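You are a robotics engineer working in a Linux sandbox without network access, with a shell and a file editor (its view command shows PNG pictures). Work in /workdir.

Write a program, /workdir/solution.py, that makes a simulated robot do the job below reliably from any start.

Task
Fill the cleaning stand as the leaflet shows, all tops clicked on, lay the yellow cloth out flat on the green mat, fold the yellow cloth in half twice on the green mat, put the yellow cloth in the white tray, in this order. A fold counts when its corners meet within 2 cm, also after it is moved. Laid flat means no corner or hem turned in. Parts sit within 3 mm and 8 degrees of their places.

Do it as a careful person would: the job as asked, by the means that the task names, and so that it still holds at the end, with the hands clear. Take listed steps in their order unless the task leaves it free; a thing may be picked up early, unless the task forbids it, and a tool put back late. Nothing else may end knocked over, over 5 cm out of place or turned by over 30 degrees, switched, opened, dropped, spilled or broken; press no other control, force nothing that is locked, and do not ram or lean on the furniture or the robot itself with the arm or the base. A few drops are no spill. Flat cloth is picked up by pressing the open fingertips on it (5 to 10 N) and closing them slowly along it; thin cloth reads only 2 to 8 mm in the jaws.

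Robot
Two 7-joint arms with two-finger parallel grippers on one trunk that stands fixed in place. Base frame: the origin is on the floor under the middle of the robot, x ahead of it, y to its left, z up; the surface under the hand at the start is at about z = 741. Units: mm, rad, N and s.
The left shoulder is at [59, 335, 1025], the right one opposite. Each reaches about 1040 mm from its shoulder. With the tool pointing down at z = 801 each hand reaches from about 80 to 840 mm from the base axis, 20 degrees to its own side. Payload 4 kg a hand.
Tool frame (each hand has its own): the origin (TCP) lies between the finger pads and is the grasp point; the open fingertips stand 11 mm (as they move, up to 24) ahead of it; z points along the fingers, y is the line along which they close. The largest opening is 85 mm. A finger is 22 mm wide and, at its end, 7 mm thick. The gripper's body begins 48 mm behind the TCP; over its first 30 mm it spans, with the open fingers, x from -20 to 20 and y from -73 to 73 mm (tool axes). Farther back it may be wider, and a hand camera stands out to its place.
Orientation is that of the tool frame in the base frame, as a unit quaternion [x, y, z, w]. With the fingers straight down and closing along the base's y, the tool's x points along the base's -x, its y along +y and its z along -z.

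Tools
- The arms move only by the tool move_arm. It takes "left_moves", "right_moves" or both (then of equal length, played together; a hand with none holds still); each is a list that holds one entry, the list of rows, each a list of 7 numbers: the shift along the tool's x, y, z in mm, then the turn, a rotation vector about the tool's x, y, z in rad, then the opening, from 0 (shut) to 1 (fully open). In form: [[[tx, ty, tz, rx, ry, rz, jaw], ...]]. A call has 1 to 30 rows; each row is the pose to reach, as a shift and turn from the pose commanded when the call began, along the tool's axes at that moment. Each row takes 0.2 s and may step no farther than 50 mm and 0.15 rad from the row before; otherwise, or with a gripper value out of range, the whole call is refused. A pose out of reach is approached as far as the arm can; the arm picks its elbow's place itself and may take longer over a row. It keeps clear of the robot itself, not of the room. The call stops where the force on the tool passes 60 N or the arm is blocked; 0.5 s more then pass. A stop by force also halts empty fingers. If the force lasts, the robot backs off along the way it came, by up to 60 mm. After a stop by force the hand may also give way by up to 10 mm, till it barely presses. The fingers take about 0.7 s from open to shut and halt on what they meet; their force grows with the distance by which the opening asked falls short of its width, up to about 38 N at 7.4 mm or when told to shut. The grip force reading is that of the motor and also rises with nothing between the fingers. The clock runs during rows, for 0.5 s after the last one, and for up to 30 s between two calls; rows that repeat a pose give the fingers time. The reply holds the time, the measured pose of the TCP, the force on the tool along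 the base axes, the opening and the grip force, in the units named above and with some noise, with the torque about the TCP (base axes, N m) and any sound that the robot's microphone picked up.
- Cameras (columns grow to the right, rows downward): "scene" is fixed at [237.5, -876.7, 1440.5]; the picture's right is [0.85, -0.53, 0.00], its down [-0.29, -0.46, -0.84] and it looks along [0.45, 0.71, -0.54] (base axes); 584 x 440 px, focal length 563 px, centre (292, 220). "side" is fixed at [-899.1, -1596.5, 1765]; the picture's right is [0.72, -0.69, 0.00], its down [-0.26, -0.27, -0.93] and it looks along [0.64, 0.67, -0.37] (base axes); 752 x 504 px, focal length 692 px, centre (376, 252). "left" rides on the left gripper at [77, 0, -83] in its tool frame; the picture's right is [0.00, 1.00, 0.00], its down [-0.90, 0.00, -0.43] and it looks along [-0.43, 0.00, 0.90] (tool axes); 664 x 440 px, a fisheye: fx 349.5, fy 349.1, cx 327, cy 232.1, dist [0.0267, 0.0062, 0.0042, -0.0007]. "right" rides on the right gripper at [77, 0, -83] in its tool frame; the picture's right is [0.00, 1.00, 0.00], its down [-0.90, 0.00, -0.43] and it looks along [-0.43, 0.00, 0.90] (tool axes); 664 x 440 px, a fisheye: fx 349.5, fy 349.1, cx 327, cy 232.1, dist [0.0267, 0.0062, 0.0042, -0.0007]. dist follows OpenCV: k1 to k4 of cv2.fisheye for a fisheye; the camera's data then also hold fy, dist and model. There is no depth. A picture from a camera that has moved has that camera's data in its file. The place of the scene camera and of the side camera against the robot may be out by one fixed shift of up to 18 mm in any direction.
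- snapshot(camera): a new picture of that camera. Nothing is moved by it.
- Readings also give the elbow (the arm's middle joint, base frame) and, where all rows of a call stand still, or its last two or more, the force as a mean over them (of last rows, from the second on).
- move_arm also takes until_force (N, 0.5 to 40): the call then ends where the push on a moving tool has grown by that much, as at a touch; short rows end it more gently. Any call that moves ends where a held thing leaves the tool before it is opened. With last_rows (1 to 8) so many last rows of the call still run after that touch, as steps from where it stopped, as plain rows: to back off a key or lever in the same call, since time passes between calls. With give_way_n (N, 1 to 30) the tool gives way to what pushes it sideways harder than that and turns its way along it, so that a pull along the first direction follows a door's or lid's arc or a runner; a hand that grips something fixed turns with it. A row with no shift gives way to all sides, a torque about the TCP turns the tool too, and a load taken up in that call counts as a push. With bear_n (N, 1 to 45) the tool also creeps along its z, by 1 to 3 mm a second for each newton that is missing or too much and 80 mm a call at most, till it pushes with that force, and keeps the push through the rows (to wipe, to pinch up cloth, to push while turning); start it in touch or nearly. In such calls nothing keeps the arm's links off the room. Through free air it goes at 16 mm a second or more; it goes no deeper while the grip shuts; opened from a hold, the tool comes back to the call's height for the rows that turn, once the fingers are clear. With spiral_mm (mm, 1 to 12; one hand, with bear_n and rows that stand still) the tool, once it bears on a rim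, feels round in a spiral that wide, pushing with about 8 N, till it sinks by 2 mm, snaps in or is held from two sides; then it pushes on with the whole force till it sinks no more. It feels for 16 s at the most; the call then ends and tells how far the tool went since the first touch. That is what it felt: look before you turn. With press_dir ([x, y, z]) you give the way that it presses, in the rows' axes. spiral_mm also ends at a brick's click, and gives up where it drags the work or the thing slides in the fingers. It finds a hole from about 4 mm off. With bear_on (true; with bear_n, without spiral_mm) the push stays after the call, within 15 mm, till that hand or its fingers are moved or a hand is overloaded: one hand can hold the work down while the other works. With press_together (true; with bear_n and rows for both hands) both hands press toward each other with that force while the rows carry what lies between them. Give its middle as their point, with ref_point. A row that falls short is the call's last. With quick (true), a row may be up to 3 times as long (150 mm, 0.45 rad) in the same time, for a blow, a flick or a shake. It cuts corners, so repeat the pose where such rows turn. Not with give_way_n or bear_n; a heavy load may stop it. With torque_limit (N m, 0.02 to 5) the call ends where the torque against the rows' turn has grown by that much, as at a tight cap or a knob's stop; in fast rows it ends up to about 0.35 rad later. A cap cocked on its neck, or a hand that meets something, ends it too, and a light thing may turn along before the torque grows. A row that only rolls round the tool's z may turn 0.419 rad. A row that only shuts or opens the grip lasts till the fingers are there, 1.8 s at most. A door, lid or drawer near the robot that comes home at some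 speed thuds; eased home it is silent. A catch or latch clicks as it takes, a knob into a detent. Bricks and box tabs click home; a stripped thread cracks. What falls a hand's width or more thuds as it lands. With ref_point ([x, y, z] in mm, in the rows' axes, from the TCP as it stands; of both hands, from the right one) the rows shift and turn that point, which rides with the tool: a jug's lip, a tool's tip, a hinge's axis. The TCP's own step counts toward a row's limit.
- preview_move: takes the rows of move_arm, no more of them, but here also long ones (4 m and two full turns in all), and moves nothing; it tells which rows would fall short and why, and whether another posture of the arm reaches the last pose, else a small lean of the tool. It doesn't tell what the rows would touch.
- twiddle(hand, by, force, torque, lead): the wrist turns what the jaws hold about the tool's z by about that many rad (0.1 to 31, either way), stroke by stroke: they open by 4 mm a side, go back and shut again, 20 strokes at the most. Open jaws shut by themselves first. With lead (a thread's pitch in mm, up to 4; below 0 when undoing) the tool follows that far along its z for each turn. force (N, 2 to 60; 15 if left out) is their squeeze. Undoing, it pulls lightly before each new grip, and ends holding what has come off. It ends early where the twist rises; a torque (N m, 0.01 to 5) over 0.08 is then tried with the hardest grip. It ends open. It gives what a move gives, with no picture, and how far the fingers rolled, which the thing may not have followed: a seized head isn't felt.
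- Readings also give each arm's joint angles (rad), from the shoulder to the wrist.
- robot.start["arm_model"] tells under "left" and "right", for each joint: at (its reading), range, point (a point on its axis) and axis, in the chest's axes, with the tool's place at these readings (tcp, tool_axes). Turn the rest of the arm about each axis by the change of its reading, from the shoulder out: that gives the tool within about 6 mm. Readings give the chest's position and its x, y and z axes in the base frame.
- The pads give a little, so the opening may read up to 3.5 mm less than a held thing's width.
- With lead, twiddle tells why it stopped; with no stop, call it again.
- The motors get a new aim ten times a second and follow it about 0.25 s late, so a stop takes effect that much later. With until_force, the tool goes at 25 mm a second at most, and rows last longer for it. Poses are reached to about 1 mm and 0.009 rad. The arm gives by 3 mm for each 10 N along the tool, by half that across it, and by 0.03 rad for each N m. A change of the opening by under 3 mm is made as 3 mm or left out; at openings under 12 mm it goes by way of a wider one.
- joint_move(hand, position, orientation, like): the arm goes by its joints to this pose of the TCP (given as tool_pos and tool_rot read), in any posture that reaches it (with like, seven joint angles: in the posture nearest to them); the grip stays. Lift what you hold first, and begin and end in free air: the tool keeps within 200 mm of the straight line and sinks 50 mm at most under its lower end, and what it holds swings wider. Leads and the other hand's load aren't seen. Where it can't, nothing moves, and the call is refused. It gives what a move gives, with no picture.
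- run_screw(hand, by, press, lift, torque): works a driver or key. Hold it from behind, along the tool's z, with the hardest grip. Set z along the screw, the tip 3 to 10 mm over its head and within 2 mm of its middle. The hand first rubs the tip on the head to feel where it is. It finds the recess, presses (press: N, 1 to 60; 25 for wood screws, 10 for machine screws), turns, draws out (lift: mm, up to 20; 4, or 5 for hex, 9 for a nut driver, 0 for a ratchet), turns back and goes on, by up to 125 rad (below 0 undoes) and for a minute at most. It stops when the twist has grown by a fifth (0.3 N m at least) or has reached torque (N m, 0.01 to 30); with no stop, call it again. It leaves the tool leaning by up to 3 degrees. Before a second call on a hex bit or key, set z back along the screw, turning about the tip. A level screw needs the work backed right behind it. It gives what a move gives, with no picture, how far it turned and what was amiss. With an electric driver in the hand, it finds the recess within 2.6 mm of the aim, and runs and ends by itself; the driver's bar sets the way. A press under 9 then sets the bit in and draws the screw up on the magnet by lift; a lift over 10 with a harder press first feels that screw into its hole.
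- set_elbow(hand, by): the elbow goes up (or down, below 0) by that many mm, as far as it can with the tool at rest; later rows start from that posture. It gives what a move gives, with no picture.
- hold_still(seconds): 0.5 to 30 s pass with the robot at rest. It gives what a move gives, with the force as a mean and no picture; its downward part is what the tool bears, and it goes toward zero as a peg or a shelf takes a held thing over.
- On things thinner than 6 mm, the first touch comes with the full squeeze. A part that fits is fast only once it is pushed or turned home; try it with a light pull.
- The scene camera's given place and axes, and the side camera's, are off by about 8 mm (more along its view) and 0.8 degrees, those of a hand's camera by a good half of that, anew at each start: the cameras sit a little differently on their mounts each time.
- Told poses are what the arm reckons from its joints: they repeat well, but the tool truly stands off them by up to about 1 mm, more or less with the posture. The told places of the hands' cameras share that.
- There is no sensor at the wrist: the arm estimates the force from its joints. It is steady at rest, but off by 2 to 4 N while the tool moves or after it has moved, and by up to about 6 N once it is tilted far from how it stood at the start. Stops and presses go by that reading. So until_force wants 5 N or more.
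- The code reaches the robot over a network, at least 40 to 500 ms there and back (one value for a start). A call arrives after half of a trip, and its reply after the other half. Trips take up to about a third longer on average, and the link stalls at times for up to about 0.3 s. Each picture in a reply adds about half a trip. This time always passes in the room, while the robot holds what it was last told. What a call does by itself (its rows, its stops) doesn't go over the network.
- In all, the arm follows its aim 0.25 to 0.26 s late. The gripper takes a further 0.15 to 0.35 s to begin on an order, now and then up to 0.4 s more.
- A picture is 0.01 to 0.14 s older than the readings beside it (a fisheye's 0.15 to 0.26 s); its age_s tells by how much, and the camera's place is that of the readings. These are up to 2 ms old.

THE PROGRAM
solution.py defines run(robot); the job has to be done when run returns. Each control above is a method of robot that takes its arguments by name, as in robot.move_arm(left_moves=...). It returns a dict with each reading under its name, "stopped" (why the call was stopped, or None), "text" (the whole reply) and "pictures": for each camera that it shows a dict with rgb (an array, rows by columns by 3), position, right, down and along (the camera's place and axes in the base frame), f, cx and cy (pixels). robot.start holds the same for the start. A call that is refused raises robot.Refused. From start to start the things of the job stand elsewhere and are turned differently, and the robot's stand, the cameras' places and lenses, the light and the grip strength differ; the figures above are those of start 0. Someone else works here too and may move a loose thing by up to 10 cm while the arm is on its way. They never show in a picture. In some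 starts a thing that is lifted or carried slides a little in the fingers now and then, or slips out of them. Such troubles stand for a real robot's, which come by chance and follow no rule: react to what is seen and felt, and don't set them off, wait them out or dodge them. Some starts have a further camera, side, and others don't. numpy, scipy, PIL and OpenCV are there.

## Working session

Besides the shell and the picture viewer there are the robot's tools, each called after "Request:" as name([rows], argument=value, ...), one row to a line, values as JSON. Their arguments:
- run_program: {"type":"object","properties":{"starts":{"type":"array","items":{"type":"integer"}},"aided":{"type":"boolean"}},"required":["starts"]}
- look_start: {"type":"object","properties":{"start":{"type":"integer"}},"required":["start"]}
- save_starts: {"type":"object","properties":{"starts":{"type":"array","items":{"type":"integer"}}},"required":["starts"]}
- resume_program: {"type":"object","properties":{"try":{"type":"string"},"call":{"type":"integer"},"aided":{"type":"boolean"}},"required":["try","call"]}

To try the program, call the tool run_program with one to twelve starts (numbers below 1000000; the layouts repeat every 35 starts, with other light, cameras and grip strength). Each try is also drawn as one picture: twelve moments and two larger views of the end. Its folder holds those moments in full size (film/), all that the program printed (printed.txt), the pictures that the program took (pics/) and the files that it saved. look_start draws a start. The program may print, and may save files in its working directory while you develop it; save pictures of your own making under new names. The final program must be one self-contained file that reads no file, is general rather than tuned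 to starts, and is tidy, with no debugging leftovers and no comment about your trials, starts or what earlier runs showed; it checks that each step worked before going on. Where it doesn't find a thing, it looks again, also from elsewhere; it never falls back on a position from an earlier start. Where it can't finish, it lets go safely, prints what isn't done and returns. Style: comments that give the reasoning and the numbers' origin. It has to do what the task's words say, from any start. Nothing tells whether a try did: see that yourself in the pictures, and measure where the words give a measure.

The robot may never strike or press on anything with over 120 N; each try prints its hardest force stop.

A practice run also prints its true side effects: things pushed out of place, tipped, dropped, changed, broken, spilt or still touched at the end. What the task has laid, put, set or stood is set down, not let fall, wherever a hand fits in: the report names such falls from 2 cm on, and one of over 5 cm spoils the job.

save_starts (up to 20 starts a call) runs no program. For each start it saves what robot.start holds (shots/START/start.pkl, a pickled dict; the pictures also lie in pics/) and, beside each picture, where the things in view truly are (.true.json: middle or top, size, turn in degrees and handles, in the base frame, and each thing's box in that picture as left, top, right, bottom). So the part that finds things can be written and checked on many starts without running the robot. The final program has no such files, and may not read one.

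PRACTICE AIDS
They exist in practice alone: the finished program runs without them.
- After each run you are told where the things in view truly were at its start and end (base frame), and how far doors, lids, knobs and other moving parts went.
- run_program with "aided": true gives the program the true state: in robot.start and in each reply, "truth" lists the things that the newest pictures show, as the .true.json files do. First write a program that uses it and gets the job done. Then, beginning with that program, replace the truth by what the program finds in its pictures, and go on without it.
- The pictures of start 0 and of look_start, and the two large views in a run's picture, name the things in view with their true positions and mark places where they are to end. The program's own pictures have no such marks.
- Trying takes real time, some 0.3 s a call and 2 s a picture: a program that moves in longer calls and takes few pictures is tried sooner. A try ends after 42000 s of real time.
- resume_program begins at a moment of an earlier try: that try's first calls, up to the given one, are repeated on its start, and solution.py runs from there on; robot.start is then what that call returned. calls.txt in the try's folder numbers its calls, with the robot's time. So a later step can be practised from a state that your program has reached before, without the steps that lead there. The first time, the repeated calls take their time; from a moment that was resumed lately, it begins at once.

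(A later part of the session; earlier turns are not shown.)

```bash
cd /workdir && cat dev/src/80_folder.py
```

```text
# ---------------------------------------------------------------- spreading and folding

MARGIN = 14.0  # from the middle of a finger to the cloth's edge beside it: half its width and 3 mm
OVERHANG = 31.0  # enough of the strip beyond the bench's edge to be gripped; more would droop too far
CLOTH_STEPS = 40  # five will do when all goes well
STRIP_Y = -40.0  # where the strip is laid: the left hand stays well off the stand


class Folder:
    """Spreads, folds and puts away the cloth. Places are in the mat's axes."""

    def __init__(self, rig, bench):
        self.rig, self.mat, self.hands = rig, bench.mat, ClothHands(rig, bench)
        self.place = np.array([-80.0, -370.0, 0.0])  # where to look first
        self.folds = 0  # how often the cloth was folded since it lay flat
        self.shakes = self.lays = 0  # how often it was shaken out, and laid again since
        self.suspect = np.zeros(3)  # toward the edge that was let go last: it may be a turned-in hem
        self.open_corner = None  # where the second fold was to bring all corners together
        self.towed_way = None  # once it is on its way to the tray: from its middle to where both folds meet

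    def look(self):
        park(self.rig, "left")
        patch = self.hands.see(self.place)
        self.place = patch.middle
        return patch

    def find_tray(self):
        views = [self.rig.look_at("right", self.mat.to_base([200, -320, 0]), 380, pitched(self.mat.yaw + yaw, 0.75), 0.36)
                 for yaw in (-0.5, 0.3)]
        self.hands.tray = search_tray(views, self.mat)

    def lay_abreast(self, end, way, hang, drag, half=0.0, yaw=0.0):
        """Lift the cloth with both hands until it hangs free, turn to face `yaw`, stretch it to twice
        `half` if it is held closer, and lay it out toward `way`; the hands' middle ends at `end`."""
        hands = self.hands
        middle, apart, facing = hands.grips()
        hands.carry({hand: [(at_height(hands.tips(hand), max(90, middle[2])), hands.yaw(hand), 0)] for hand in HANDS})
        top, *path = laying_path(np.array(end, float), way, hang, drag)
        hands.carry_abreast(list(zip(np.linspace(at_height(middle, top[2]), top, 7), np.linspace(facing, yaw, 7))), apart)
        hands.widen(half)
        half = hands.grips()[1] if half > apart else apart
        print('abreast', half, *[self.rig.force(h) for h in HANDS]); CLOTH_(self.mat, 'hang') #DEV
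        hands.carry_abreast([(place, yaw) for place in path], half, stride=25)
        self.place = at_height(end - way * hang / 3, 0)

    def take_hold(self, patch):
        """Get the cloth into the right hand by as few layers as can be: layers that are crushed
        together stay puckered. Best is a smooth place, else a heap's rim."""
        hands, (smooth, radius) = self.hands, patch.smooth_place()
        heaped = radius < 52
        tips = [patch.outline[np.argmax(patch.outline @ heading(2.0 - 1.3 * k))] for k in range(5 * heaped)]
        spots = [(tip + 30 * patch.inward(tip), bearing(patch.inward(tip))) for tip in tips]
        poses = []
        for spot, way in spots + [(smooth, 0.8 * self.shakes)]:
            with contextlib.suppress(Trouble):
                yaws = sorted(wrap(way + np.array([0, np.pi])), key=lambda yaw: abs(yaw + 0.3))
                poses.append(hands.pinch_pose("right", spot, yaws))
        if not poses:
            raise Trouble("there is no place to take hold of the cloth")
        pos, rot = poses[self.shakes % len(poses)]
        self.shakes += 1
        hands.approach(patch, {"right": (pos, rot)}, 0)
        self.rig.go("right", pos + 12 * UP, rot, stride=12)
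        if not (heaped and hands.shut_on("right")):  # a pleat that stands up needs no pressing
            hands.gather({"right": (pos, rot)})
        hands.carry({"right": [(at_height(place, z), hands.yaw("right"), 0)
                               for place, z in ((hands.tips("right"), 70), (patch.middle, 300))]})

    def shake_out(self, patch):
        """Passed from hand to hand by whatever hangs lowest, the cloth untangles and comes to hang by two
        opposite corners. Whatever fails after that, one hand keeps its corner, and the passing goes on."""
        hands = self.hands
        self.folds, self.towed_way, self.lays, self.suspect = 0, None, 0, np.zeros(3)
        self.take_hold(patch)
        for _ in range(5):
            if self.rig.state['time_s'] > TIME_LIMIT: raise Trouble('dev time limit') #DEV
            if firm := "left" in hands.holding:  # only a corner that was taken in the air is sure to stand a pull
                hands.hand_over("right")
            hands.hand_over("left")
            if hands.grips()[1] > 135 and self.rig.opening("left") < 2.6:  # it hung long, and this is one layer
                try:
                    hands.widen(190 * firm)
                    self.change_to_next_corner()
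                    return self.lay_flat(CLOTH / 2 - 22, 25)
                except Trouble as trouble:
                    print('TROUBLE', trouble) #DEV
                    if not hands.keep_one_hold():
                        raise
        raise Trouble("the cloth stays tangled")

    def change_to_next_corner(self):
        """Laid out by two opposite corners, the cloth is a triangle of two layers. The right hand
        changes over to its apex, which is a neighbour of the left hand's corner."""
        hands, held = self.hands, np.array([10.0, 165.0, 0.0])
        self.lay_abreast(held - hands.grips()[1] * LEFT + (TRAY_RIM + 5) * UP, AHEAD, 240, 100)
        hands.release(["right"])
        patch = hands.see(held - [75, 225, 0], whole=False)
        corner = patch.next_corner(held)
        along = corner.edges[1]
        print('next', corner.tip, corner.flaw, norm(corner.tip - held), along @ unit(held - corner.tip)) #DEV
        if corner.flaw > 2.2:
            raise Trouble("no second corner lies open")
        grip = corner.tip + MARGIN * along + (6 + PINCH / 2) * across(-along)
        hands.pinch(patch, {"right": hands.pinch_pose("right", grip, bearing(-along) + np.array([0, 0.3, 0.6, 0.9]))}, 0)

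    def poses_abreast(self, left, right, shift, turns=None):
        """For a pinch with both hands at the ends of a line, moved by `shift`. Each hand's camera stands
        that turn off the way which the pair faces: if not given, outward, but never toward the wrists' stops."""
        along = unit(left - right)
        facing = bearing(-across(along))
        turns = turns or ((np.pi / 2, -np.pi / 2) if abs(facing) < 0.6 else [-np.copysign(np.pi / 2, facing)] * 2)
        grips = (left - MARGIN * along + shift, right + MARGIN * along + shift)
        poses = {hand: self.hands.pinch_pose(hand, grip, [facing + own]) for hand, grip, own in zip(HANDS, grips, turns)}
        if abs(facing) > 1.9 or not self.rig.arms_fit(poses):
            raise Trouble("the arms would be in each other's way")
        return poses

    def lay_flat(self, half=0.0, y=0.0):
        """Lay the cloth, held by two corners, toward the robot and on over the bench's edge, where the
        pinched hem falls out by its weight. Then draw it back onto the mat, pressing on its far corners.
        One hand or the other has it all the time, so it can't slide off the bench."""
        hands = self.hands
        self.lay_abreast([BENCH_FRONT - 30, y, 20], -AHEAD, 255, 110, half)
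        hands.release(["left"])
        patch = hands.see([-140, y + 70, 0], whole=False, hand="left")
        if patch.area < 0.4 * CLOTH ** 2:
            raise Trouble("the cloth lies doubled")
        inner = patch.inner(21)
        right = inner[np.argmax(inner @ (AHEAD - LEFT))]
        crowding = np.maximum(180 - np.linalg.norm(inner - right, axis=1), 0)  # the hands need that much room
        starts = {"left": inner[np.argmax(inner @ (AHEAD + LEFT) - 20 * crowding)], "right": right}
        spin, goals = 0.0, {hand: (CLOTH / 2 - 22) * (AHEAD + side * LEFT) - 30 * AHEAD for hand, side in SIDES.items()}
        if norm(starts["left"] - right) < 0.72 * CLOTH:
            # The left side is turned in. The right one is swung round to where both hands can take it.
            spin = np.clip(-0.42 - bearing(right - hands.tips("right")), -0.8, 0)
            goals = {hand: [73, -138, 0] + turn(spin * UP) @ (start - right) for hand, start in starts.items()}
        print('tug', starts, goals, spin) #DEV
        poses = {hand: hands.pose(start, turn(-spin * UP) @ hands.pinch_pose(hand, goals[hand], [0, -0.8], 15)[1])
                 for hand, start in starts.items()}
        for hand, pose in poses.items():
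            if hand in hands.holding:
                hands.release([hand])
            hands.approach(patch, {hand: pose}, 0, 0)
            hands.touch(hand, *pose)
        hands.slide({hand: goals[hand] - starts[hand] for hand in HANDS},
                    [(share, 0, 0) for share in (0, 0, *np.linspace(0, 1, 20), 1, 1)], spin, bear_n=6)
        self.place, self.suspect = -30 * AHEAD, -heading(spin)

    def spread(self, patch):
        """One step toward a flat cloth: it is laid again from one of its edges, or else shaken out."""
        self.folds, self.towed_way, self.lays = 0, None, self.lays + 1
        plans = []
        for edge, order in itertools.product(patch.true_edges(), (1, -1)):
            side = (edge[1] - edge[0]) / CLOTH
            # Best is an edge that can be laid flat at once, lies away from a possible hem and has its full length.
            merit = (order > 0) + 0.9 * across(side) @ self.suspect + 15 * min(norm(side), 0.97)
            with contextlib.suppress(Trouble):
                plans.append((merit, order, self.poses_abreast(*edge[::order], (8 + PINCH / 2) * unit(across(side)))))
                print('plan %.1f' % bearing(across(side)), order, merit) #DEV
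        print('edges', [round(bearing(across(b - a)), 1) for a, b in patch.true_edges()]) #DEV
        if not plans or self.lays > 4 or patch.area < 0.55 * CLOTH ** 2:
            return self.shake_out(patch)
        _, order, poses = max(plans, key=lambda plan: plan[0])
        print('facing %.1f' % bearing(order * across((poses['right'][0] - poses['left'][0]) @ self.mat.rot))) #DEV
        self.hands.pinch(patch, poses)
        if order > 0:
            self.lay_flat()
        else:  # laid away from the robot, it ends with the edge that hung free on the near side
            self.lay_abreast([45, -15, 45], AHEAD, 245, 75)
            self.hands.release(HANDS)
            self.suspect = AHEAD

    def fold_once(self, patch):
        """Lifted by its middle line, the cloth hangs in two equal halves. It is laid on the mat so, with
        an end of that strip toward the robot, and then drawn on till this end is over the bench's edge."""
        hands = self.hands
        near_left, near_right, far_right, far_left = (corner.point for corner in patch.four_corners())
        hands.pinch(patch, self.poses_abreast((near_left + far_left) / 2, (near_right + far_right) / 2, 0, [-np.pi / 2] * 2))
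        end = np.array([BENCH_FRONT - OVERHANG + CLOTH / 2, STRIP_Y - CLOTH / 4 + PINCH / 2, 8])
        self.lay_abreast(end + [85, 85, 0], -LEFT, (CLOTH - PINCH) / 2, 70, yaw=np.pi / 2)
        self.rig.fingers(HANDS, [0] * 5)  # time to settle
        # The lower half lags as it is drawn along; the last stretch, straight across, brings it back in line.
        hands.carry_abreast([(end + 35 * LEFT, np.pi / 2), (end, np.pi / 2)], hands.grips()[1], stride=25)
        self.place = at_height(end + CLOTH / 6 * LEFT, 0)
        # The fold stands between the fingers; as they open, the rear ones tip it over.
        hands.slide(dict.fromkeys(HANDS, -LEFT),
                    [(2, 0, 20), (6, 0, 40), (14, 0, 60), (24, 0, 60), (34, 2, 60), (44, 10, 60), (48, 30, 60)])

    def fold_again(self, patch):
        """From both sides the hands take the strip's overhanging end by its faces, which is the one sure way
        to get both layers, and turn it over onto the far end by rolling their wrists."""
        rig, mat, way = self.rig, self.mat, -patch.box()[1]
        corners = dict(zip(("right", "left"), (corner.point for corner in patch.four_corners()[2:])))

        def pose(hand, inside, z, opening, angle=0.0, forward=0.0, dip=0.47):
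            """With the lower fingertip that far inside the strip's side, after that much of the half turn."""
            side, share = SIDES[hand], (1 - np.cos(angle)) / 2
            # The fingers' links pass the bench with 3 mm to spare. As the end is let go it springs forward by 13 mm.
            run = (corners[hand][0] - BENCH_FRONT + 23) / way[0]
            tip = (corners[hand] + (share * (2 * run - CLOTH - 13) - run + forward) * way
                   - side * inside * across(way) + z * UP)
            dip += 0.25 * (angle / np.pi - np.sin(angle))  # as little as keeps the hand off the bench
            rot = (turn((mat.yaw + share * bearing(way)) * UP) @ turn(side * dip * AHEAD) @ turn(angle * LEFT)
                   @ np.column_stack([AHEAD, side * UP, -side * LEFT]))
            return mat.to_base(tip) + rot @ [0, np.copysign(opening / 2, rot[2, 1]), -tip_ahead(opening)], rot

        def move(stages):
            rows = {hand: [(*rig.row_to(hand, *pose(hand, *stage)), stage[2]) for stage in stages + stages[-1:] * 2]
                    for hand in HANDS}
            if (stopped := rig.send(rows)) and self.hands.holding:
                raise Trouble(stopped)

        for hand in ("right", "left"):
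            rig.jaws[hand] = 60
            rig.swing_to(hand, *pose(hand, -70, 80, 60, forward=55))
        # The wrists go down first: level with the shoulders, they would be too near to them.
        rig.travel({hand: [pose(hand, -60, 50, 60, forward=run, dip=0.1) for run in (40, 0)] for hand in HANDS},
                   stride=25, within=1.5)
        rig.travel({hand: [pose(hand, -35, -40, 60), pose(hand, 22, -40, 60)] for hand in HANDS}, stride=10, until_force=14)
        [rig.look(h) for h in HANDS] #DEV
        move([(22, -8 - 32 * opening / 60, opening) for opening in np.linspace(54, 0, 10)])
        print('faces', [(rig.opening(h), rig.force(h)) for h in HANDS]); CLOTH_(mat, 'shut') #DEV
        self.hands.holding = set(HANDS)
        self.hands.check_hold()
        arc = [(27, 24 * angle / np.pi + 105 * np.sin(angle) - 8, 0, angle) for angle in np.linspace(0, np.pi, 27)[1:]]
        move(arc[:21])
        # The strip may have shifted; from here each camera sees its own far corner. Seen so aslant,
        # the left one seems 4 mm too far in, and towing will draw the upper half in by some 3 more.
        shifts = {hand: min((corner.tip - corners[hand] for corner in Patch(rig.look(hand), mat).corners), key=norm)
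                  for hand in HANDS}
        for hand, shift in shifts.items():
            if max(norm(shift), norm(shifts["left"])) < 35:
                corners[hand] = corners[hand] + (shift @ way) * way + (shifts["left"] @ across(way) + 7) * across(way)
        print('shifts', shifts) #DEV
        move(arc[21:])
        print('flipped', [(rig.opening(h), rig.force(h)) for h in HANDS]); CLOTH_(mat, 'flipped') #DEV
        self.hands.holding = set()
        move([(27, 16, opening, np.pi) for opening in (12, 20, 28, 36, 36, 36)])
        [rig.look(h) for h in HANDS]; CLOTH_(mat, 'opened', False) #DEV
        move([(inside, 16, 36, np.pi) for inside in np.linspace(27, -45, 12)])
        self.hands.lift(HANDS)
        self.place = (corners["left"] + corners["right"]) / 2 - CLOTH / 4 * way
        self.open_corner = corners["left"]

    def put_away(self, patch):
        """Hung up, the folded cloth would fall open. So it is towed, lying, by the corner where all its
        layers are joined. It follows like a trailer of 100 mm, which runs 0.12 rad askew."""
        hands, (centre, yaw) = self.hands, self.hands.tray
        corner = patch.farthest(self.towed_way).point
        way = unit(corner - patch.middle)
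        hands.pinch_corner(patch, corner, -way)
        first = at_height(hands.tips("right"), 0) - 100 * way
        diagonal = min(yaw + np.pi / 4 * np.array([-3, -1, 1]), key=lambda angle: abs(angle - bearing(centre - first)))
        final, height = diagonal + 0.12, TRAY_RIM + 25
        last = centre + 42 * heading(diagonal) - 100 * heading(final)
        course = bearing(last - first) if norm(last - first) > 120 else bearing(way)
        stages = ([(first, angle, 20 + 28 * (norm(last - first) < 250)) for angle in np.linspace(bearing(way), course, 5)]
                  + [(axle, course, height) for axle in np.linspace(first, last, 8)[1:]]
                  + [(last, angle, height - 5) for angle in np.linspace(course, final, 4)[1:]] + [(last, final, 22)])
        print('tow', np.degrees([bearing(way), course, diagonal])) #DEV
        try:
            hands.carry({"right": [(axle + 100 * heading(angle) + z * UP, angle + np.pi / 2, 0)
                                   for axle, angle, z in stages]}, stride=15)
        finally:
            self.towed_way = heading(hands.yaw("right") - np.pi / 2)
            self.place = at_height(hands.tips("right"), 0) - 60 * self.towed_way
        hands.release(["right"], 30)

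    def is_strip(self, patch):
        """Whether the first fold is good and has its end over the bench's edge."""
        overhangs = [BENCH_FRONT + CLOTH - corner.point[0] for corner in patch.four_corners()[2:]]
        print('overhangs', overhangs) #DEV
        return (patch.is_rectangle(CLOTH - 4, CLOTH / 2, less=24) and patch.creases() < 200
                and np.allclose(overhangs, OVERHANG, atol=10))

    def is_folded(self, patch):
        """Whether the second fold is good: square, smooth, and with no corner beyond the others."""
        beyond = patch.four_corners()[3].point - self.open_corner
        print('beyond', beyond) #DEV
        return patch.is_rectangle(CLOTH / 2, CLOTH / 2) and patch.creases() < 200 and beyond.max() < 17

    def step(self, afresh):
        """Look at the cloth and do what comes next; tells whether all is done."""
        if self.hands.tray is None or self.folds == 2:
            park(self.rig, "left")
            self.find_tray()
        patch = self.look()
        on_mat = square_radius(patch.outline, np.zeros(3), 0) < self.mat.half + 5
        if afresh:
            self.shake_out(patch)
        elif self.towed_way is not None and patch.is_rectangle(CLOTH / 2, CLOTH / 2, less=25, more=22, share=0.82):
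            print('in tray', square_radius(patch.outline, *self.hands.tray) - TRAY / 2) #DEV
            if square_radius(patch.outline, *self.hands.tray) < TRAY / 2 + 5:
                return True
            self.put_away(patch)
        elif self.folds == 2 and on_mat and self.is_folded(patch):
            self.towed_way = -AHEAD - LEFT
            self.put_away(patch)
        elif self.folds == 1 and self.is_strip(patch):
            self.fold_again(patch)
            self.folds = 2
        elif on_mat and patch.is_flat():
            print('FLAT', patch.creases()) #DEV
            self.fold_once(patch)
            self.folds = 1
        else:
            self.spread(patch)
        return False

    def finish(self):
        setbacks = 0  # in a row; after three, the cloth is taken up afresh
        for _ in range(CLOTH_STEPS):
            try:
                print('=====', self.folds, self.rig.state['time_s']) #DEV
                if self.step(afresh=setbacks > 2):
                    return
                setbacks = 0
            except Trouble as trouble:
                print('TROUBLE', trouble) #DEV
                setbacks += 1
                self.hands.let_go()
                if setbacks > 7:
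                    raise
            if self.rig.state['time_s'] > TIME_LIMIT: raise Trouble('dev time limit') #DEV
        raise Trouble("the cloth takes too many tries")
```

```bash
cd /workdir && cat dev/src/75_clothhands.py
```

```text
# ---------------------------------------------------------------- handling cloth

SIDES = {"left": 1, "right": -1}
AHEAD, LEFT = heading(0), heading(np.pi / 2)
SIDEWAYS = 1.35  # the pitch of a hand that reaches for hanging cloth
LAYER = 0.9  # the cloth's thickness under a fingertip
THINNEST = 0.5  # empty jaws read less
PINCH = 50.0  # the fingers gather this much cloth; less gives no fold that they can hold


def park(rig, hand):
    rig.jaws[hand] = FULL_OPENING
    rig.swing_to(hand, [300, 300, 1030] if hand == "left" else [400, -450, 1030], tool_rot(0))


class ClothHands:
    """Pinches, carries and lays cloth. Places are those of the shut fingertips, and
    they and all yaws are in the mat's axes."""

    def __init__(self, rig, bench):
        self.rig, self.bench, self.mat = rig, bench, bench.mat
        self.holding = set()
        self.tray = None  # its middle and yaw

    def pose(self, tips, rot):
        """The tool's pose with the fingertips' lowest edge at the height of `tips`."""
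        return self.mat.to_base(tips) - tip_ahead(0) * rot[:, 2] + UP * (10 * abs(rot[2, 0]) + 7 * abs(rot[2, 1])), rot

    def tips(self, hand):
        pos, rot = self.rig.pose(hand)
        return (pos - self.pose(np.zeros(3), rot)[0]) @ self.mat.rot

    def yaw(self, hand):
        return yaw_and_lean(self.rig.rot(hand))[0] - self.mat.yaw

    def reaching(self, hand, tips, rot):
        """That pose, with the fingers tipped away from the shoulder as far as the reach demands."""
        arm = self.rig.arms[hand]
        axis = np.cross(heading(arm.outward(self.mat.to_base(tips))), UP)
        for lean in np.arange(0, 1.2, 0.02):
            pose = self.pose(tips, turn(axis * lean) @ rot)
            if arm.spare_reach(*pose) > 10 + min(tips[2] / 10, 20):
                break
        return pose

    def pinch_pose(self, hand, middle, yaws, rim_gap=40):
        """A pose with both fingertips on the cloth, at the first of these yaws that will do.
        For more reach the hand may only tip about the line along which it closes."""
        if abs(square_radius(middle, *self.tray) - TRAY / 2) < rim_gap:
            raise Trouble("the tray's rim is in the way")
        for tip, yaw in itertools.product((0, -0.1, 0.1, -0.2, 0.2, -0.3, 0.3, -0.45, 0.45), yaws):
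            pos, rot = self.pose(middle, pitched(self.mat.yaw + yaw, tip))
            if (self.bench.clearance((pos, rot), PINCH, self.bench.cloud()) > 5
                    and all(self.rig.can_work_at(hand, pos + height * UP, rot) for height in (0, 70))):
                return pos, rot
        raise Trouble("the cloth is out of reach")

    def see(self, place, whole=True, hand="right"):
        """Look down on the cloth; it is looked for all along the bench if it is not at `place`."""
        elsewhere = [(-30, -60, 0), (-60, -370, 0), (-60, 200, 0), (120, -250, 0)]
        for attempt in range(8):
            target = self.mat.to_base(place)
            pitch = np.interp(target[0], [760, 1000], [0.25, 0.8])  # far places can only be seen aslant
            view = self.rig.look_at(hand, target, 410 + 8 * attempt, pitched(self.mat.yaw, pitch), 0.23)
            try:
                patch = Patch(view, self.mat)
            except Trouble:
                place = elsewhere[attempt % 4]
                continue
            print('patch', patch.whole, '%.2f' % (patch.area / CLOTH ** 2), 'box', np.round(patch.box()[2:]), patch.side_lengths().round(), np.array([c.flaw for c in patch.four_corners()]).round(1)); CLOTH_(self.mat, snap=False) #DEV
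            if patch.whole or not whole:
                return patch
            place = patch.middle
        raise Trouble("the yellow cloth is not in view")

    def approach(self, patch, poses, seen_within, opening=PINCH):
        """Bring open hands over their poses, and see that the cloth has not been moved meanwhile."""
        rig, middle = self.rig, np.mean([pos for pos, _ in poses.values()], axis=0)
        for hand, (pos, rot) in sorted(poses.items(), reverse=True):
            rig.jaws[hand] = opening
            rig.swing_to(hand, pos + 160 * UP + 60 * unit(pos - middle), rot, ASIDE[hand] * (len(poses) > 1))
        rig.travel({hand: [(pos + 70 * UP, rot)] for hand, (pos, rot) in poses.items()})
        if seen_within and not all(patch.still_there(rig.look(hand), at_height(self.tips(hand), 0), seen_within)
                                   for hand in poses):
            raise Trouble("the cloth is no longer where it was")

    def touch(self, hand, pos, rot):
        self.rig.go(hand, pos + 30 * UP, rot)
        self.rig.feel(hand, pos - 24 * UP, rot, stride=5)
        print('felt', hand, self.tips(hand), 'pitch %.2f' % rot[2, 0]) #DEV

    def gather(self, poses):
        """Press the open fingertips on the cloth and close them slowly along it.
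        Of layers that lie flat on each other, this takes the top one alone."""
        rig = self.rig
        for hand, pose in poses.items():
            self.touch(hand, *pose)
        rig.fingers(poses, [PINCH, PINCH, *np.linspace(PINCH, 0, 15), 0, 0, 0], bear_n=7)
        print('pinched', *[(hand, rig.opening(hand), self.tips(hand)[2].round(1)) for hand in poses]); [rig.look(hand) for hand in poses] #DEV
        self.holding |= set(poses)
        self.check_hold()

    def pinch(self, patch, poses, seen_within=190):
        self.approach(patch, poses, seen_within)
        self.gather(poses)

    def pinch_corner(self, patch, corner, inward):
        """A pinch that takes all four layers of the folded cloth: one finger pins them down
        inside the corner, and the other, lower by their thickness, sweeps in along the mat."""
        rig, opening, way = self.rig, PINCH + 12, self.mat.rot @ inward
        pos, rot = self.pinch_pose("right", corner + (PINCH - opening / 2) * inward, [bearing(inward) - np.pi / 2], 32)

        def rolled(jaw):
            """The tool's axes at that opening, and the way from the pinning fingertip to the TCP."""
            axes = turn(np.cross(way, UP) * 4 * LAYER / max(jaw + 7, 26)) @ rot  # a fingertip is 7 mm thick
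            return axes, -axes @ [0, np.copysign(jaw / 2, way @ axes[:, 1]), tip_ahead(opening)]

        axes, arm = rolled(opening)
        pose = pos + tip_ahead(opening) * (rot - axes)[:, 2], axes
        self.approach(patch, {"right": pose}, 150, opening)
        self.touch("right", *pose)
        pin, jaws = rig.pos("right") - arm, (opening, opening, *np.linspace(opening, 0, 18), 0, 0, 0)
        rig.send({"right": [(*rig.row_to("right", pin + rolled(jaw)[1], rolled(jaw)[0]), jaw) for jaw in jaws]}, bear_n=9)
        print('edge pinched', self.rig.opening('right'), self.tips('right'), corner + PINCH * inward); self.rig.look('right'); CLOTH_(self.mat, snap=False) #DEV
        self.holding.add("right")
        self.check_hold()

    def shut_on(self, hand):
        """Close the fingers without pressing on anything; tells whether they caught cloth."""
        jaw = self.rig.jaws[hand]
        self.rig.fingers([hand], [*np.linspace(jaw, 0, 8), 0, 0, 0])
        print('shut', hand, self.tips(hand), self.rig.opening(hand)); self.rig.look(hand) #DEV
        if self.rig.opening(hand) > THINNEST:
            self.holding.add(hand)
        else:
            self.rig.fingers([hand], [jaw])
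        return hand in self.holding

    def take_lowest_corner(self, hand, holder):
        """Take what hangs lowest from the other hand: that can only be a corner. The hand
        comes from the side with its camera underneath, which looks level at a pitch of 1.1."""
        rig, side, top, widths = self.rig, SIDES[hand], self.tips(holder), {}
        outward, yaw = side * self.mat.rot @ LEFT, self.mat.yaw + side * np.pi / 2
        rig.jaws[hand] = FULL_OPENING
        rig.swing_to(hand, self.mat.to_base(at_height(top, 265)) + 190 * outward, pitched(yaw, -1.1))
        # The corner has to hang edge on, or the fingers would only push it away.
        for spin in side * np.array([-1.6, -0.9, -0.2, 0.5]):
            self.carry({holder: [(top, spin, 0)] * 3})
            widths[spin] = np.ptp(hanging_tip([rig.look(hand)], self.mat, top, depth=0)[:, 0])
            if widths[spin] < 42:
                break
        self.carry({holder: [(top, min(widths, key=widths.get), 0)]})
        height, views = hanging_tip([rig.look(hand)], self.mat, top, depth=0)[:, 2].min(), []
        for x, y in ((-110, 150), (90, 150), (0, 130)):
            rig.go(hand, self.mat.to_base(at_height(top, height + 50) + x * AHEAD) + y * outward, within=10)
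            views.append(rig.look(hand))
        tip = hanging_tip(views, self.mat, top)
        grip = at_height(tip.mean(axis=0), max(tip[:, 2].min() + 26, 105))  # the camera stays off the bench
        print('lowest', hand, np.round(list(widths.values())), height, grip); CLOTH_(self.mat, 'hanging', False) #DEV
        rot = pitched(yaw, -SIDEWAYS)
        pos = self.mat.to_base(grip) - 5 * rot[:, 2]
        rig.jaws[hand] = 70
        rig.travel({hand: [(pos + 90 * outward, rot), (pos, rot)]}, stride=15)
        if not self.shut_on(hand):
            rig.go(hand, pos + 140 * outward, within=10)
        return hand in self.holding

    def hand_over(self, hand):
        """The other hand hangs the cloth up, this one takes its lowest corner, and the two come level."""
        holder, side = min(set(HANDS) - {hand}), SIDES[hand]
        if hand in self.holding:
            self.release([hand])
        self.carry({holder: [(at_height(self.mat.to_local([530, -15 - 115 * side, 0]), 480), -side * np.pi / 2, 0)]})
        if not any(self.take_lowest_corner(hand, holder) for _ in range(3)):
            raise Trouble("the fingers miss the hanging corner")
        middle, half, _ = self.grips()
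        angles = np.linspace(0.3, np.pi / 2, 5)
        spokes = [(half - 8) * (side * np.sin(angle) * LEFT - np.cos(angle) * UP) for angle in angles]
        least_pitch = 0.7 * (half < 100)  # upright, the hands can't come closer than 170 mm
        print('chord', 2 * half) #DEV
        self.carry({hand: [(middle + spoke, side * np.pi / 2, -max(SIDEWAYS * np.cos(angle), least_pitch))
                           for spoke, angle in zip(spokes, angles)],
                    holder: [(middle - spoke, yaw, 0)
                             for spoke, yaw in zip(spokes, np.linspace(self.yaw(holder), -side * np.pi / 2, 5))]})

    def check_hold(self):
        if any(self.rig.opening(hand) < THINNEST for hand in self.holding):
            raise Trouble("the cloth is not in the fingers")

    def carry(self, paths, stride=30):
        """Move the hands together, each through its list of (tips, yaw, pitch)."""
        self.rig.travel({hand: [self.reaching(hand, tips, pitched(self.mat.yaw + yaw, pitch)) for tips, yaw, pitch in path]
                         for hand, path in paths.items()}, within=8, stride=stride)
        self.check_hold()

    def grips(self):
        """The middle between the hands that hold, half their distance, and the yaw that they face."""
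        left, right = (self.tips(hand if hand in self.holding else min(self.holding)) for hand in HANDS)
        return (left + right) / 2, norm(left - right) / 2, bearing(across(right - left))

    def carry_abreast(self, path, half, stride=30):
        """Both hands, 2 * half apart, take their middle through a list of (place, yaw)."""
        turns = {hand: np.copysign(np.pi / 2, wrap(self.yaw(hand) - self.grips()[2])) for hand in HANDS}
        self.carry({hand: [(place + side * half * across(heading(yaw)), yaw + turns[hand], 0) for place, yaw in path]
                    for hand, side in SIDES.items()}, stride)

    def widen(self, half):
        """Draw the hands apart till they are 2 * half apart, or the cloth is taut."""
        _, apart, yaw = self.grips()

        def routes(run):
            return {hand: [(self.rig.pos(hand) + side * run * across(heading(self.mat.yaw + yaw)), self.rig.rot(hand))]
                    for hand, side in SIDES.items()}

        if half > apart + 3 and self.rig.play(routes(half - apart), stride=3, until_force=7):
            self.rig.travel(routes(-6), within=8)
        print('widen', half, apart, self.grips()[1]) #DEV
        self.check_hold()

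    def release(self, hands, opening=45):
        self.holding -= set(hands)
        self.rig.fingers(hands, [15, opening, opening])
        self.lift(hands)

    def lift(self, hands):
        """Draw the fingers back along themselves, then rise clear of all that stands on the bench."""
        routes = {}
        for hand in hands:
            pos, rot = self.rig.pose(hand)
            pos = pos - 45 * rot[:, 2]
            routes[hand] = [(self.rig.arms[hand].within_reach(own, rot), rot)
                            for own in (pos, at_height(pos, max(pos[2], self.mat.centre[2] + 195)))]
        if self.rig.play(routes, stride=30):  # the robot also stops where cloth parts from open fingers
            self.rig.travel({hand: own[-1:] for hand, own in routes.items()}, within=60, stride=30)

    def slide(self, ways, moves, spin=0.0, **options):
        """Move hands from where they are, each along its way and turning by `spin`, through (run, rise, opening)."""
        self.holding = set()
        self.rig.send({hand: [(*[run * self.mat.rot @ way + rise * UP, run * spin * UP] @ self.rig.rot(hand), jaw)
                              for run, rise, jaw in moves] for hand, way in ways.items()}, **options)
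        print('slid', *[(self.tips(h).round(), self.rig.force(h)) for h in ways], self.rig.state['stopped']) #DEV
        self.lift(ways)

    def keep_one_hold(self):
        """After a mishap: one hand keeps what it has, and the other gets clear. Tells whether one had anything."""
        keepers = [hand for hand in sorted(self.holding) if self.rig.opening(hand) > THINNEST]
        if keepers:
            other = min(set(HANDS) - {keepers[0]})
            self.release([other])
            park(self.rig, other)
        return bool(keepers)

    def let_go(self):
        """After a mishap: set the cloth down if it still hangs from a hand, and get both hands clear."""
        rig = self.rig
        keepers = [hand for hand in HANDS if rig.jaws[hand] == 0 and rig.opening(hand) > THINNEST
                   and (self.tips(hand)[2] > 130 or self.tips(hand)[0] < BENCH_FRONT + 40)][-1:]
        self.holding = set()
        for hand in sorted(HANDS, key=keepers.count):
            with contextlib.suppress(Trouble):
                if hand in keepers:
                    spot = np.array([-60, 60 * SIDES[hand] - 60, 0])
                    self.carry({hand: [(at_height(spot, z), SIDES[hand], 0) for z in (max(self.tips(hand)[2], 200), 50)]})
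            with contextlib.suppress(Trouble):
                self.release([hand])
            if keepers:
                park(rig, hand)
        for hand in sorted(HANDS, key=lambda hand: rig.pos(hand)[0]):
            park(rig, hand)


def laying_path(end, way, hang, drag):
    """Places through which cloth that hangs that far down is laid out behind the hands.
    The start is shallow, so that the hem is dragged out by `drag` mm rather than tucked under."""
    start = at_height(end - way * (hang - end[2] + drag), hang + 15)
    return [start + 40 * UP, start, start + way * (drag + 50) - 60 * UP, end]
```

```bash
cd /workdir && cat dev/src/70_clothsight.py
```

```text
# ---------------------------------------------------------------- seeing the cloth

CLOTH = 297.0  # its side when it lies relaxed; it can be pushed together by some per cent
TRAY, TRAY_RIM = 212.0, 23.0  # the side of the tray's rim, and its height over the mat


def yellowness(view):
    """From -1 to 1, and 0 half way across the cloth's edge."""
    red, green_part, blue = cv2.split(cv2.GaussianBlur(view.colour, (0, 0), 0.7))
    return np.clip(4 * ((np.minimum(red, green_part) - blue) / (green_part + 0.03) - 0.31), -1, 1)


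def across(direction):
    return np.cross(UP, direction)


def square_radius(points, middle, yaw):
    """Half the side of the least square with that middle and yaw that holds the points."""
    return np.abs(((points - middle) @ turn(yaw * UP))[..., :2]).max()


def line_through(points):
    """The best straight line: a point, its direction from first to last, and the worst miss."""
    middle = points.mean(axis=0)
    direction = np.linalg.svd(points - middle, full_matrices=False)[2][0]
    direction *= np.sign(direction @ (points[-1] - points[0]))
    return middle, direction, np.abs((points - middle) @ across(direction)).max()


def hanging_tip(views, mat, top, depth=130):
    """The lowest 30 mm of the cloth that hangs from `top`, as those points (mat's axes) within
    `depth` of it along y that every view shows yellow, or all but one in which a finger hides them."""
    points = at_height(top, 0) + np.mgrid[-130:131:3, -depth:depth + 1:3, 50:int(top[2]) - 70:2].reshape(3, -1).T
    hidden = np.zeros(len(points))
    for view in views:
        pixels = np.rint(view.project(mat.to_base(points))).astype(int)
        inside = view.inside(pixels)
        columns, rows = pixels[inside].T
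        fingers = view.own_fingers()
        yellow = ndimage.binary_dilation(yellowness(view) > -0.25, iterations=2)  # edge on, the tip is very thin
        cloth = np.any([fingers, *blobs(yellow | fingers, 2000)], axis=0)
        hidden = hidden[inside] + fingers[rows, columns]
        keep = cloth[rows, columns] & (hidden < len(views) / 2)
        points, hidden = points[inside][keep], hidden[keep]
    if len(points) < 30:
        raise Trouble("the cloth does not hang from the hand")
    lowest = points[np.argmin(points[:, 2] + 10 * hidden)]
    return points[(np.abs(points - lowest) <= [40, 40, 30]).all(axis=1)]


def search_tray(views, mat):
    """The middle of the tray and the yaw of its sides (mat's axes), from its rim: a thin bright square."""
    pitch = 1.5
    x, y = np.meshgrid(np.arange(-100, 520, pitch), np.arange(-600, -30, pitch))
    grid = np.dstack([x, y, np.full_like(x, TRAY_RIM)])
    ridges = [cv2.morphologyEx(np.log(view.value + 0.05), cv2.MORPH_TOPHAT, disc(3)) for view in views]
    ridge = seen_from_above(views, [np.minimum(own / 0.08, 1) for own in ridges],
                            [view.own_fingers() for view in views], mat.to_base(grid))
    best = (0.0, None, None)
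    for yaw in np.arange(-np.pi / 4, np.pi / 4, 0.02):
        corners = 110 + ring(TRAY / np.sqrt(2) / pitch, 4) @ turn(UP * (yaw + np.pi / 4)).T
        square = cv2.polylines(np.zeros((221, 221), np.float32), [np.rint(corners[:, :2]).astype(np.int32)], True, 1.0)
        match = cv2.filter2D(ridge, -1, square / square.sum(), borderType=cv2.BORDER_CONSTANT)
        if match.max() > best[0]:
            best = (match.max(), at_height(grid.reshape(-1, 3)[np.argmax(match)], 0), yaw)
    print('tray', best, mat.to_base(best[1]), np.degrees(best[2] + mat.yaw)) #DEV
    if best[0] < 0.4:
        raise Trouble("the white tray is not in view")
    return best[1:]


class Corner:
    """Where two stretches of an outline meet; both run away from there in steps of 1 mm."""

    def __init__(self, stretches):
        (a, first, bend_a), (b, second, bend_b) = (line_through(own[8:48]) for own in stretches)
        self.edges, self.inward = (first, second), unit(first + second)
        self.angle = wrap(bearing(second) - bearing(first))
        self.point = a + first * ((b - a) @ across(second)) / min(first @ across(second), -0.3)
        self.tip = stretches[0][0]
        # Below 1 for a corner of the cloth that lies open: square, sharp, and with straight edges.
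        self.flaw = max(abs(self.angle - np.pi / 2) / 0.3, norm(self.point - self.tip) / 6, bend_a / 3, bend_b / 3)


class Patch:
    """The cloth as one view from above shows it, in the mat's axes."""

    def __init__(self, view, mat):
        x, y = np.meshgrid(np.arange(BENCH_FRONT - 60, 460), np.arange(-680, BENCH_LEFT))
        self.view, self.mat, self.grid = view, mat, np.dstack([x, y, np.zeros_like(x)])
        yellow, known = self.yellow_in(view)
        if not (found := blobs(yellow, 4000)):
            raise Trouble("the yellow cloth is not in view")
        self.mask = ndimage.binary_fill_holes(found[0])
        self.whole = known[ndimage.binary_dilation(self.mask, iterations=3)].all()
        self.points = self.grid[self.mask]
        self.area, self.middle = len(self.points), self.points.mean(axis=0)
        # The outline runs anticlockwise in even steps of 1 mm.
        rim = ndimage.gaussian_filter1d(outline(self.mask)[::-1], 1.0, axis=0, mode="wrap") + self.grid[0, 0, :2]
        walked = np.cumsum(np.linalg.norm(rim - np.roll(rim, 1, axis=0), axis=1))
        steps = np.arange(walked[-1])
        self.outline = np.column_stack([*(np.interp(steps, walked, axis) for axis in rim.T), 0 * steps])
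        self.corners = sorted(map(self.corner_at, self.bends()), key=lambda corner: corner.flaw)

    def yellow_in(self, view):
        """Which points of the grid are yellow in that view, and which it shows at all.
        The sheen on a ridge is pale, so thin slits are closed."""
        pixels = view.project(self.mat.to_base(self.grid + 1.5 * UP))
        known = view.inside(pixels) & (sample(view.own_fingers().astype(np.float32), pixels) < 0.5)
        yellow = known & (sample(yellowness(view), pixels) > 0)
        return cv2.morphologyEx(yellow.astype(np.uint8), cv2.MORPH_CLOSE, disc(4)) > 0, known

    def still_there(self, view, point, radius):
        """Whether a close view shows the outline round that point where it was, within some 10 mm."""
        yellow, known = self.yellow_in(view)
        known &= np.linalg.norm(self.grid - point, axis=2) < radius
        rim = self.mask & ~ndimage.binary_erosion(self.mask)
        print('still', np.sum(known & (yellow != self.mask)) / max(np.sum(known & rim), 1), np.sum(known & rim)) #DEV
        return np.sum(known & (yellow != self.mask)) <= 10 * np.sum(known & rim)

    def bends(self):
        """The steps at which the outline turns left sharply."""
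        ahead, behind = np.roll(self.outline, -12, axis=0) - self.outline, self.outline - np.roll(self.outline, 12, axis=0)
        turning = np.arctan2(np.cross(behind, ahead)[:, 2], np.sum(behind * ahead, axis=1))
        return np.flatnonzero((turning > 0.6) & (turning == ndimage.maximum_filter1d(turning, 31, mode="wrap")))

    def corner_at(self, step):
        reach = np.arange(min(int(CLOTH), len(self.outline) // 2))
        return Corner([self.outline[(step + way * reach) % len(self.outline)] for way in (1, -1)])

    def farthest(self, direction):
        """The corner, good or bad, that lies farthest that way."""
        return max(self.corners or [self.corner_at(np.argmax(self.outline @ direction))],
                   key=lambda corner: corner.tip @ direction)

    def inward(self, point, radius=45):
        return unit(self.points[np.linalg.norm(self.points - point, axis=1) < radius].mean(axis=0) - point)

    def next_corner(self, held):
        """Of the corners on the robot's side, the outermost as seen from the held one at the left.
        No cloth lies beyond the line between the two, where it would stay draped over it."""
        far = [corner for corner in self.corners if norm(corner.tip - at_height(held, 0)) > 130]
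        return min(far or [self.farthest(-LEFT)], key=lambda corner: bearing(across(corner.tip - held)))

    def true_edges(self):
        """Pairs of open corners with a whole side between them; seen from outside, the left one first."""
        pairs = itertools.permutations([corner for corner in self.corners if corner.flaw < 1], 2)
        return [(left.point, right.point) for left, right in pairs
                if 0.88 * CLOTH < norm(side := right.point - left.point) < 1.05 * CLOTH
                and min(left.edges[0] @ side, -right.edges[1] @ side) > 0.95 * norm(side)]

    def shadows(self):
        """Where narrow shadows lie; smooth cloth has none."""
        light = sample(np.log(self.view.value + 0.05), self.view.project(self.mat.to_base(self.grid)))
        return cv2.morphologyEx(cv2.GaussianBlur(light, (0, 0), 1.5), cv2.MORPH_BLACKHAT, disc(7)) > 0.08

    def creases(self):
        """The area of those shadows, well inside the outline."""
        return np.sum(self.shadows() & (ndimage.distance_transform_edt(self.mask) > 20))

    def inner(self, depth):
        """The points that lie that far inside the outline."""
        return self.grid[ndimage.distance_transform_edt(self.mask) > depth]

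    def smooth_place(self):
        """As far out as smooth cloth leaves room for a pinch; and the radius of the largest smooth circle."""
        room = ndimage.distance_transform_edt(self.mask & ~self.shadows())[self.mask]
        worth = np.minimum(room, 42) + 0.01 * np.linalg.norm(self.points - self.middle, axis=1)
        return self.points[np.argmax(worth)], room.max()

    def is_flat(self):
        """Four true corners and the full size: no corner or hem is turned in."""
        return (max(corner.flaw for corner in self.four_corners()) < 1
                and self.side_lengths().min() > 0.96 * CLOTH and self.area > 0.95 * CLOTH ** 2)

    def is_rectangle(self, length, width, less=10, more=14, share=0.88):
        """Whether it fills a rectangle of about that size. Edges that miss each other by
        20 mm in a fold add 10 mm to the length, and the fold's bulge adds about 4 more."""
        _, _, *size = self.box()
        excess = np.array(size) - [length, width]
        print('rectangle?', excess, self.area / np.prod(size), self.creases()) #DEV
        return -less < excess.min() and excess.max() < more and self.area > share * np.prod(size)

    def box(self):
        """The least rectangle round the cloth: its middle, the direction of the axis that
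        points most nearly at the robot, and its length that way and across."""
        (x, y), _, degrees = cv2.minAreaRect(self.outline[:, :2].astype(np.float32))
        way = -heading(wrap(4 * np.radians(degrees)) / 4)
        return np.array([x, y, 0.0]), way, np.ptp(self.outline @ way), np.ptp(self.outline @ across(way))

    def four_corners(self):
        """Of a roughly rectangular cloth, anticlockwise from the near left one."""
        way = self.box()[1]
        return [self.farthest(heading(bearing(way) + (k - 0.5) * np.pi / 2)) for k in range(4)]

    def side_lengths(self):
        """The near, right, far and left side."""
        points = np.array([corner.point for corner in self.four_corners()])
        return np.linalg.norm(np.roll(points, -1, axis=0) - points, axis=1)
```

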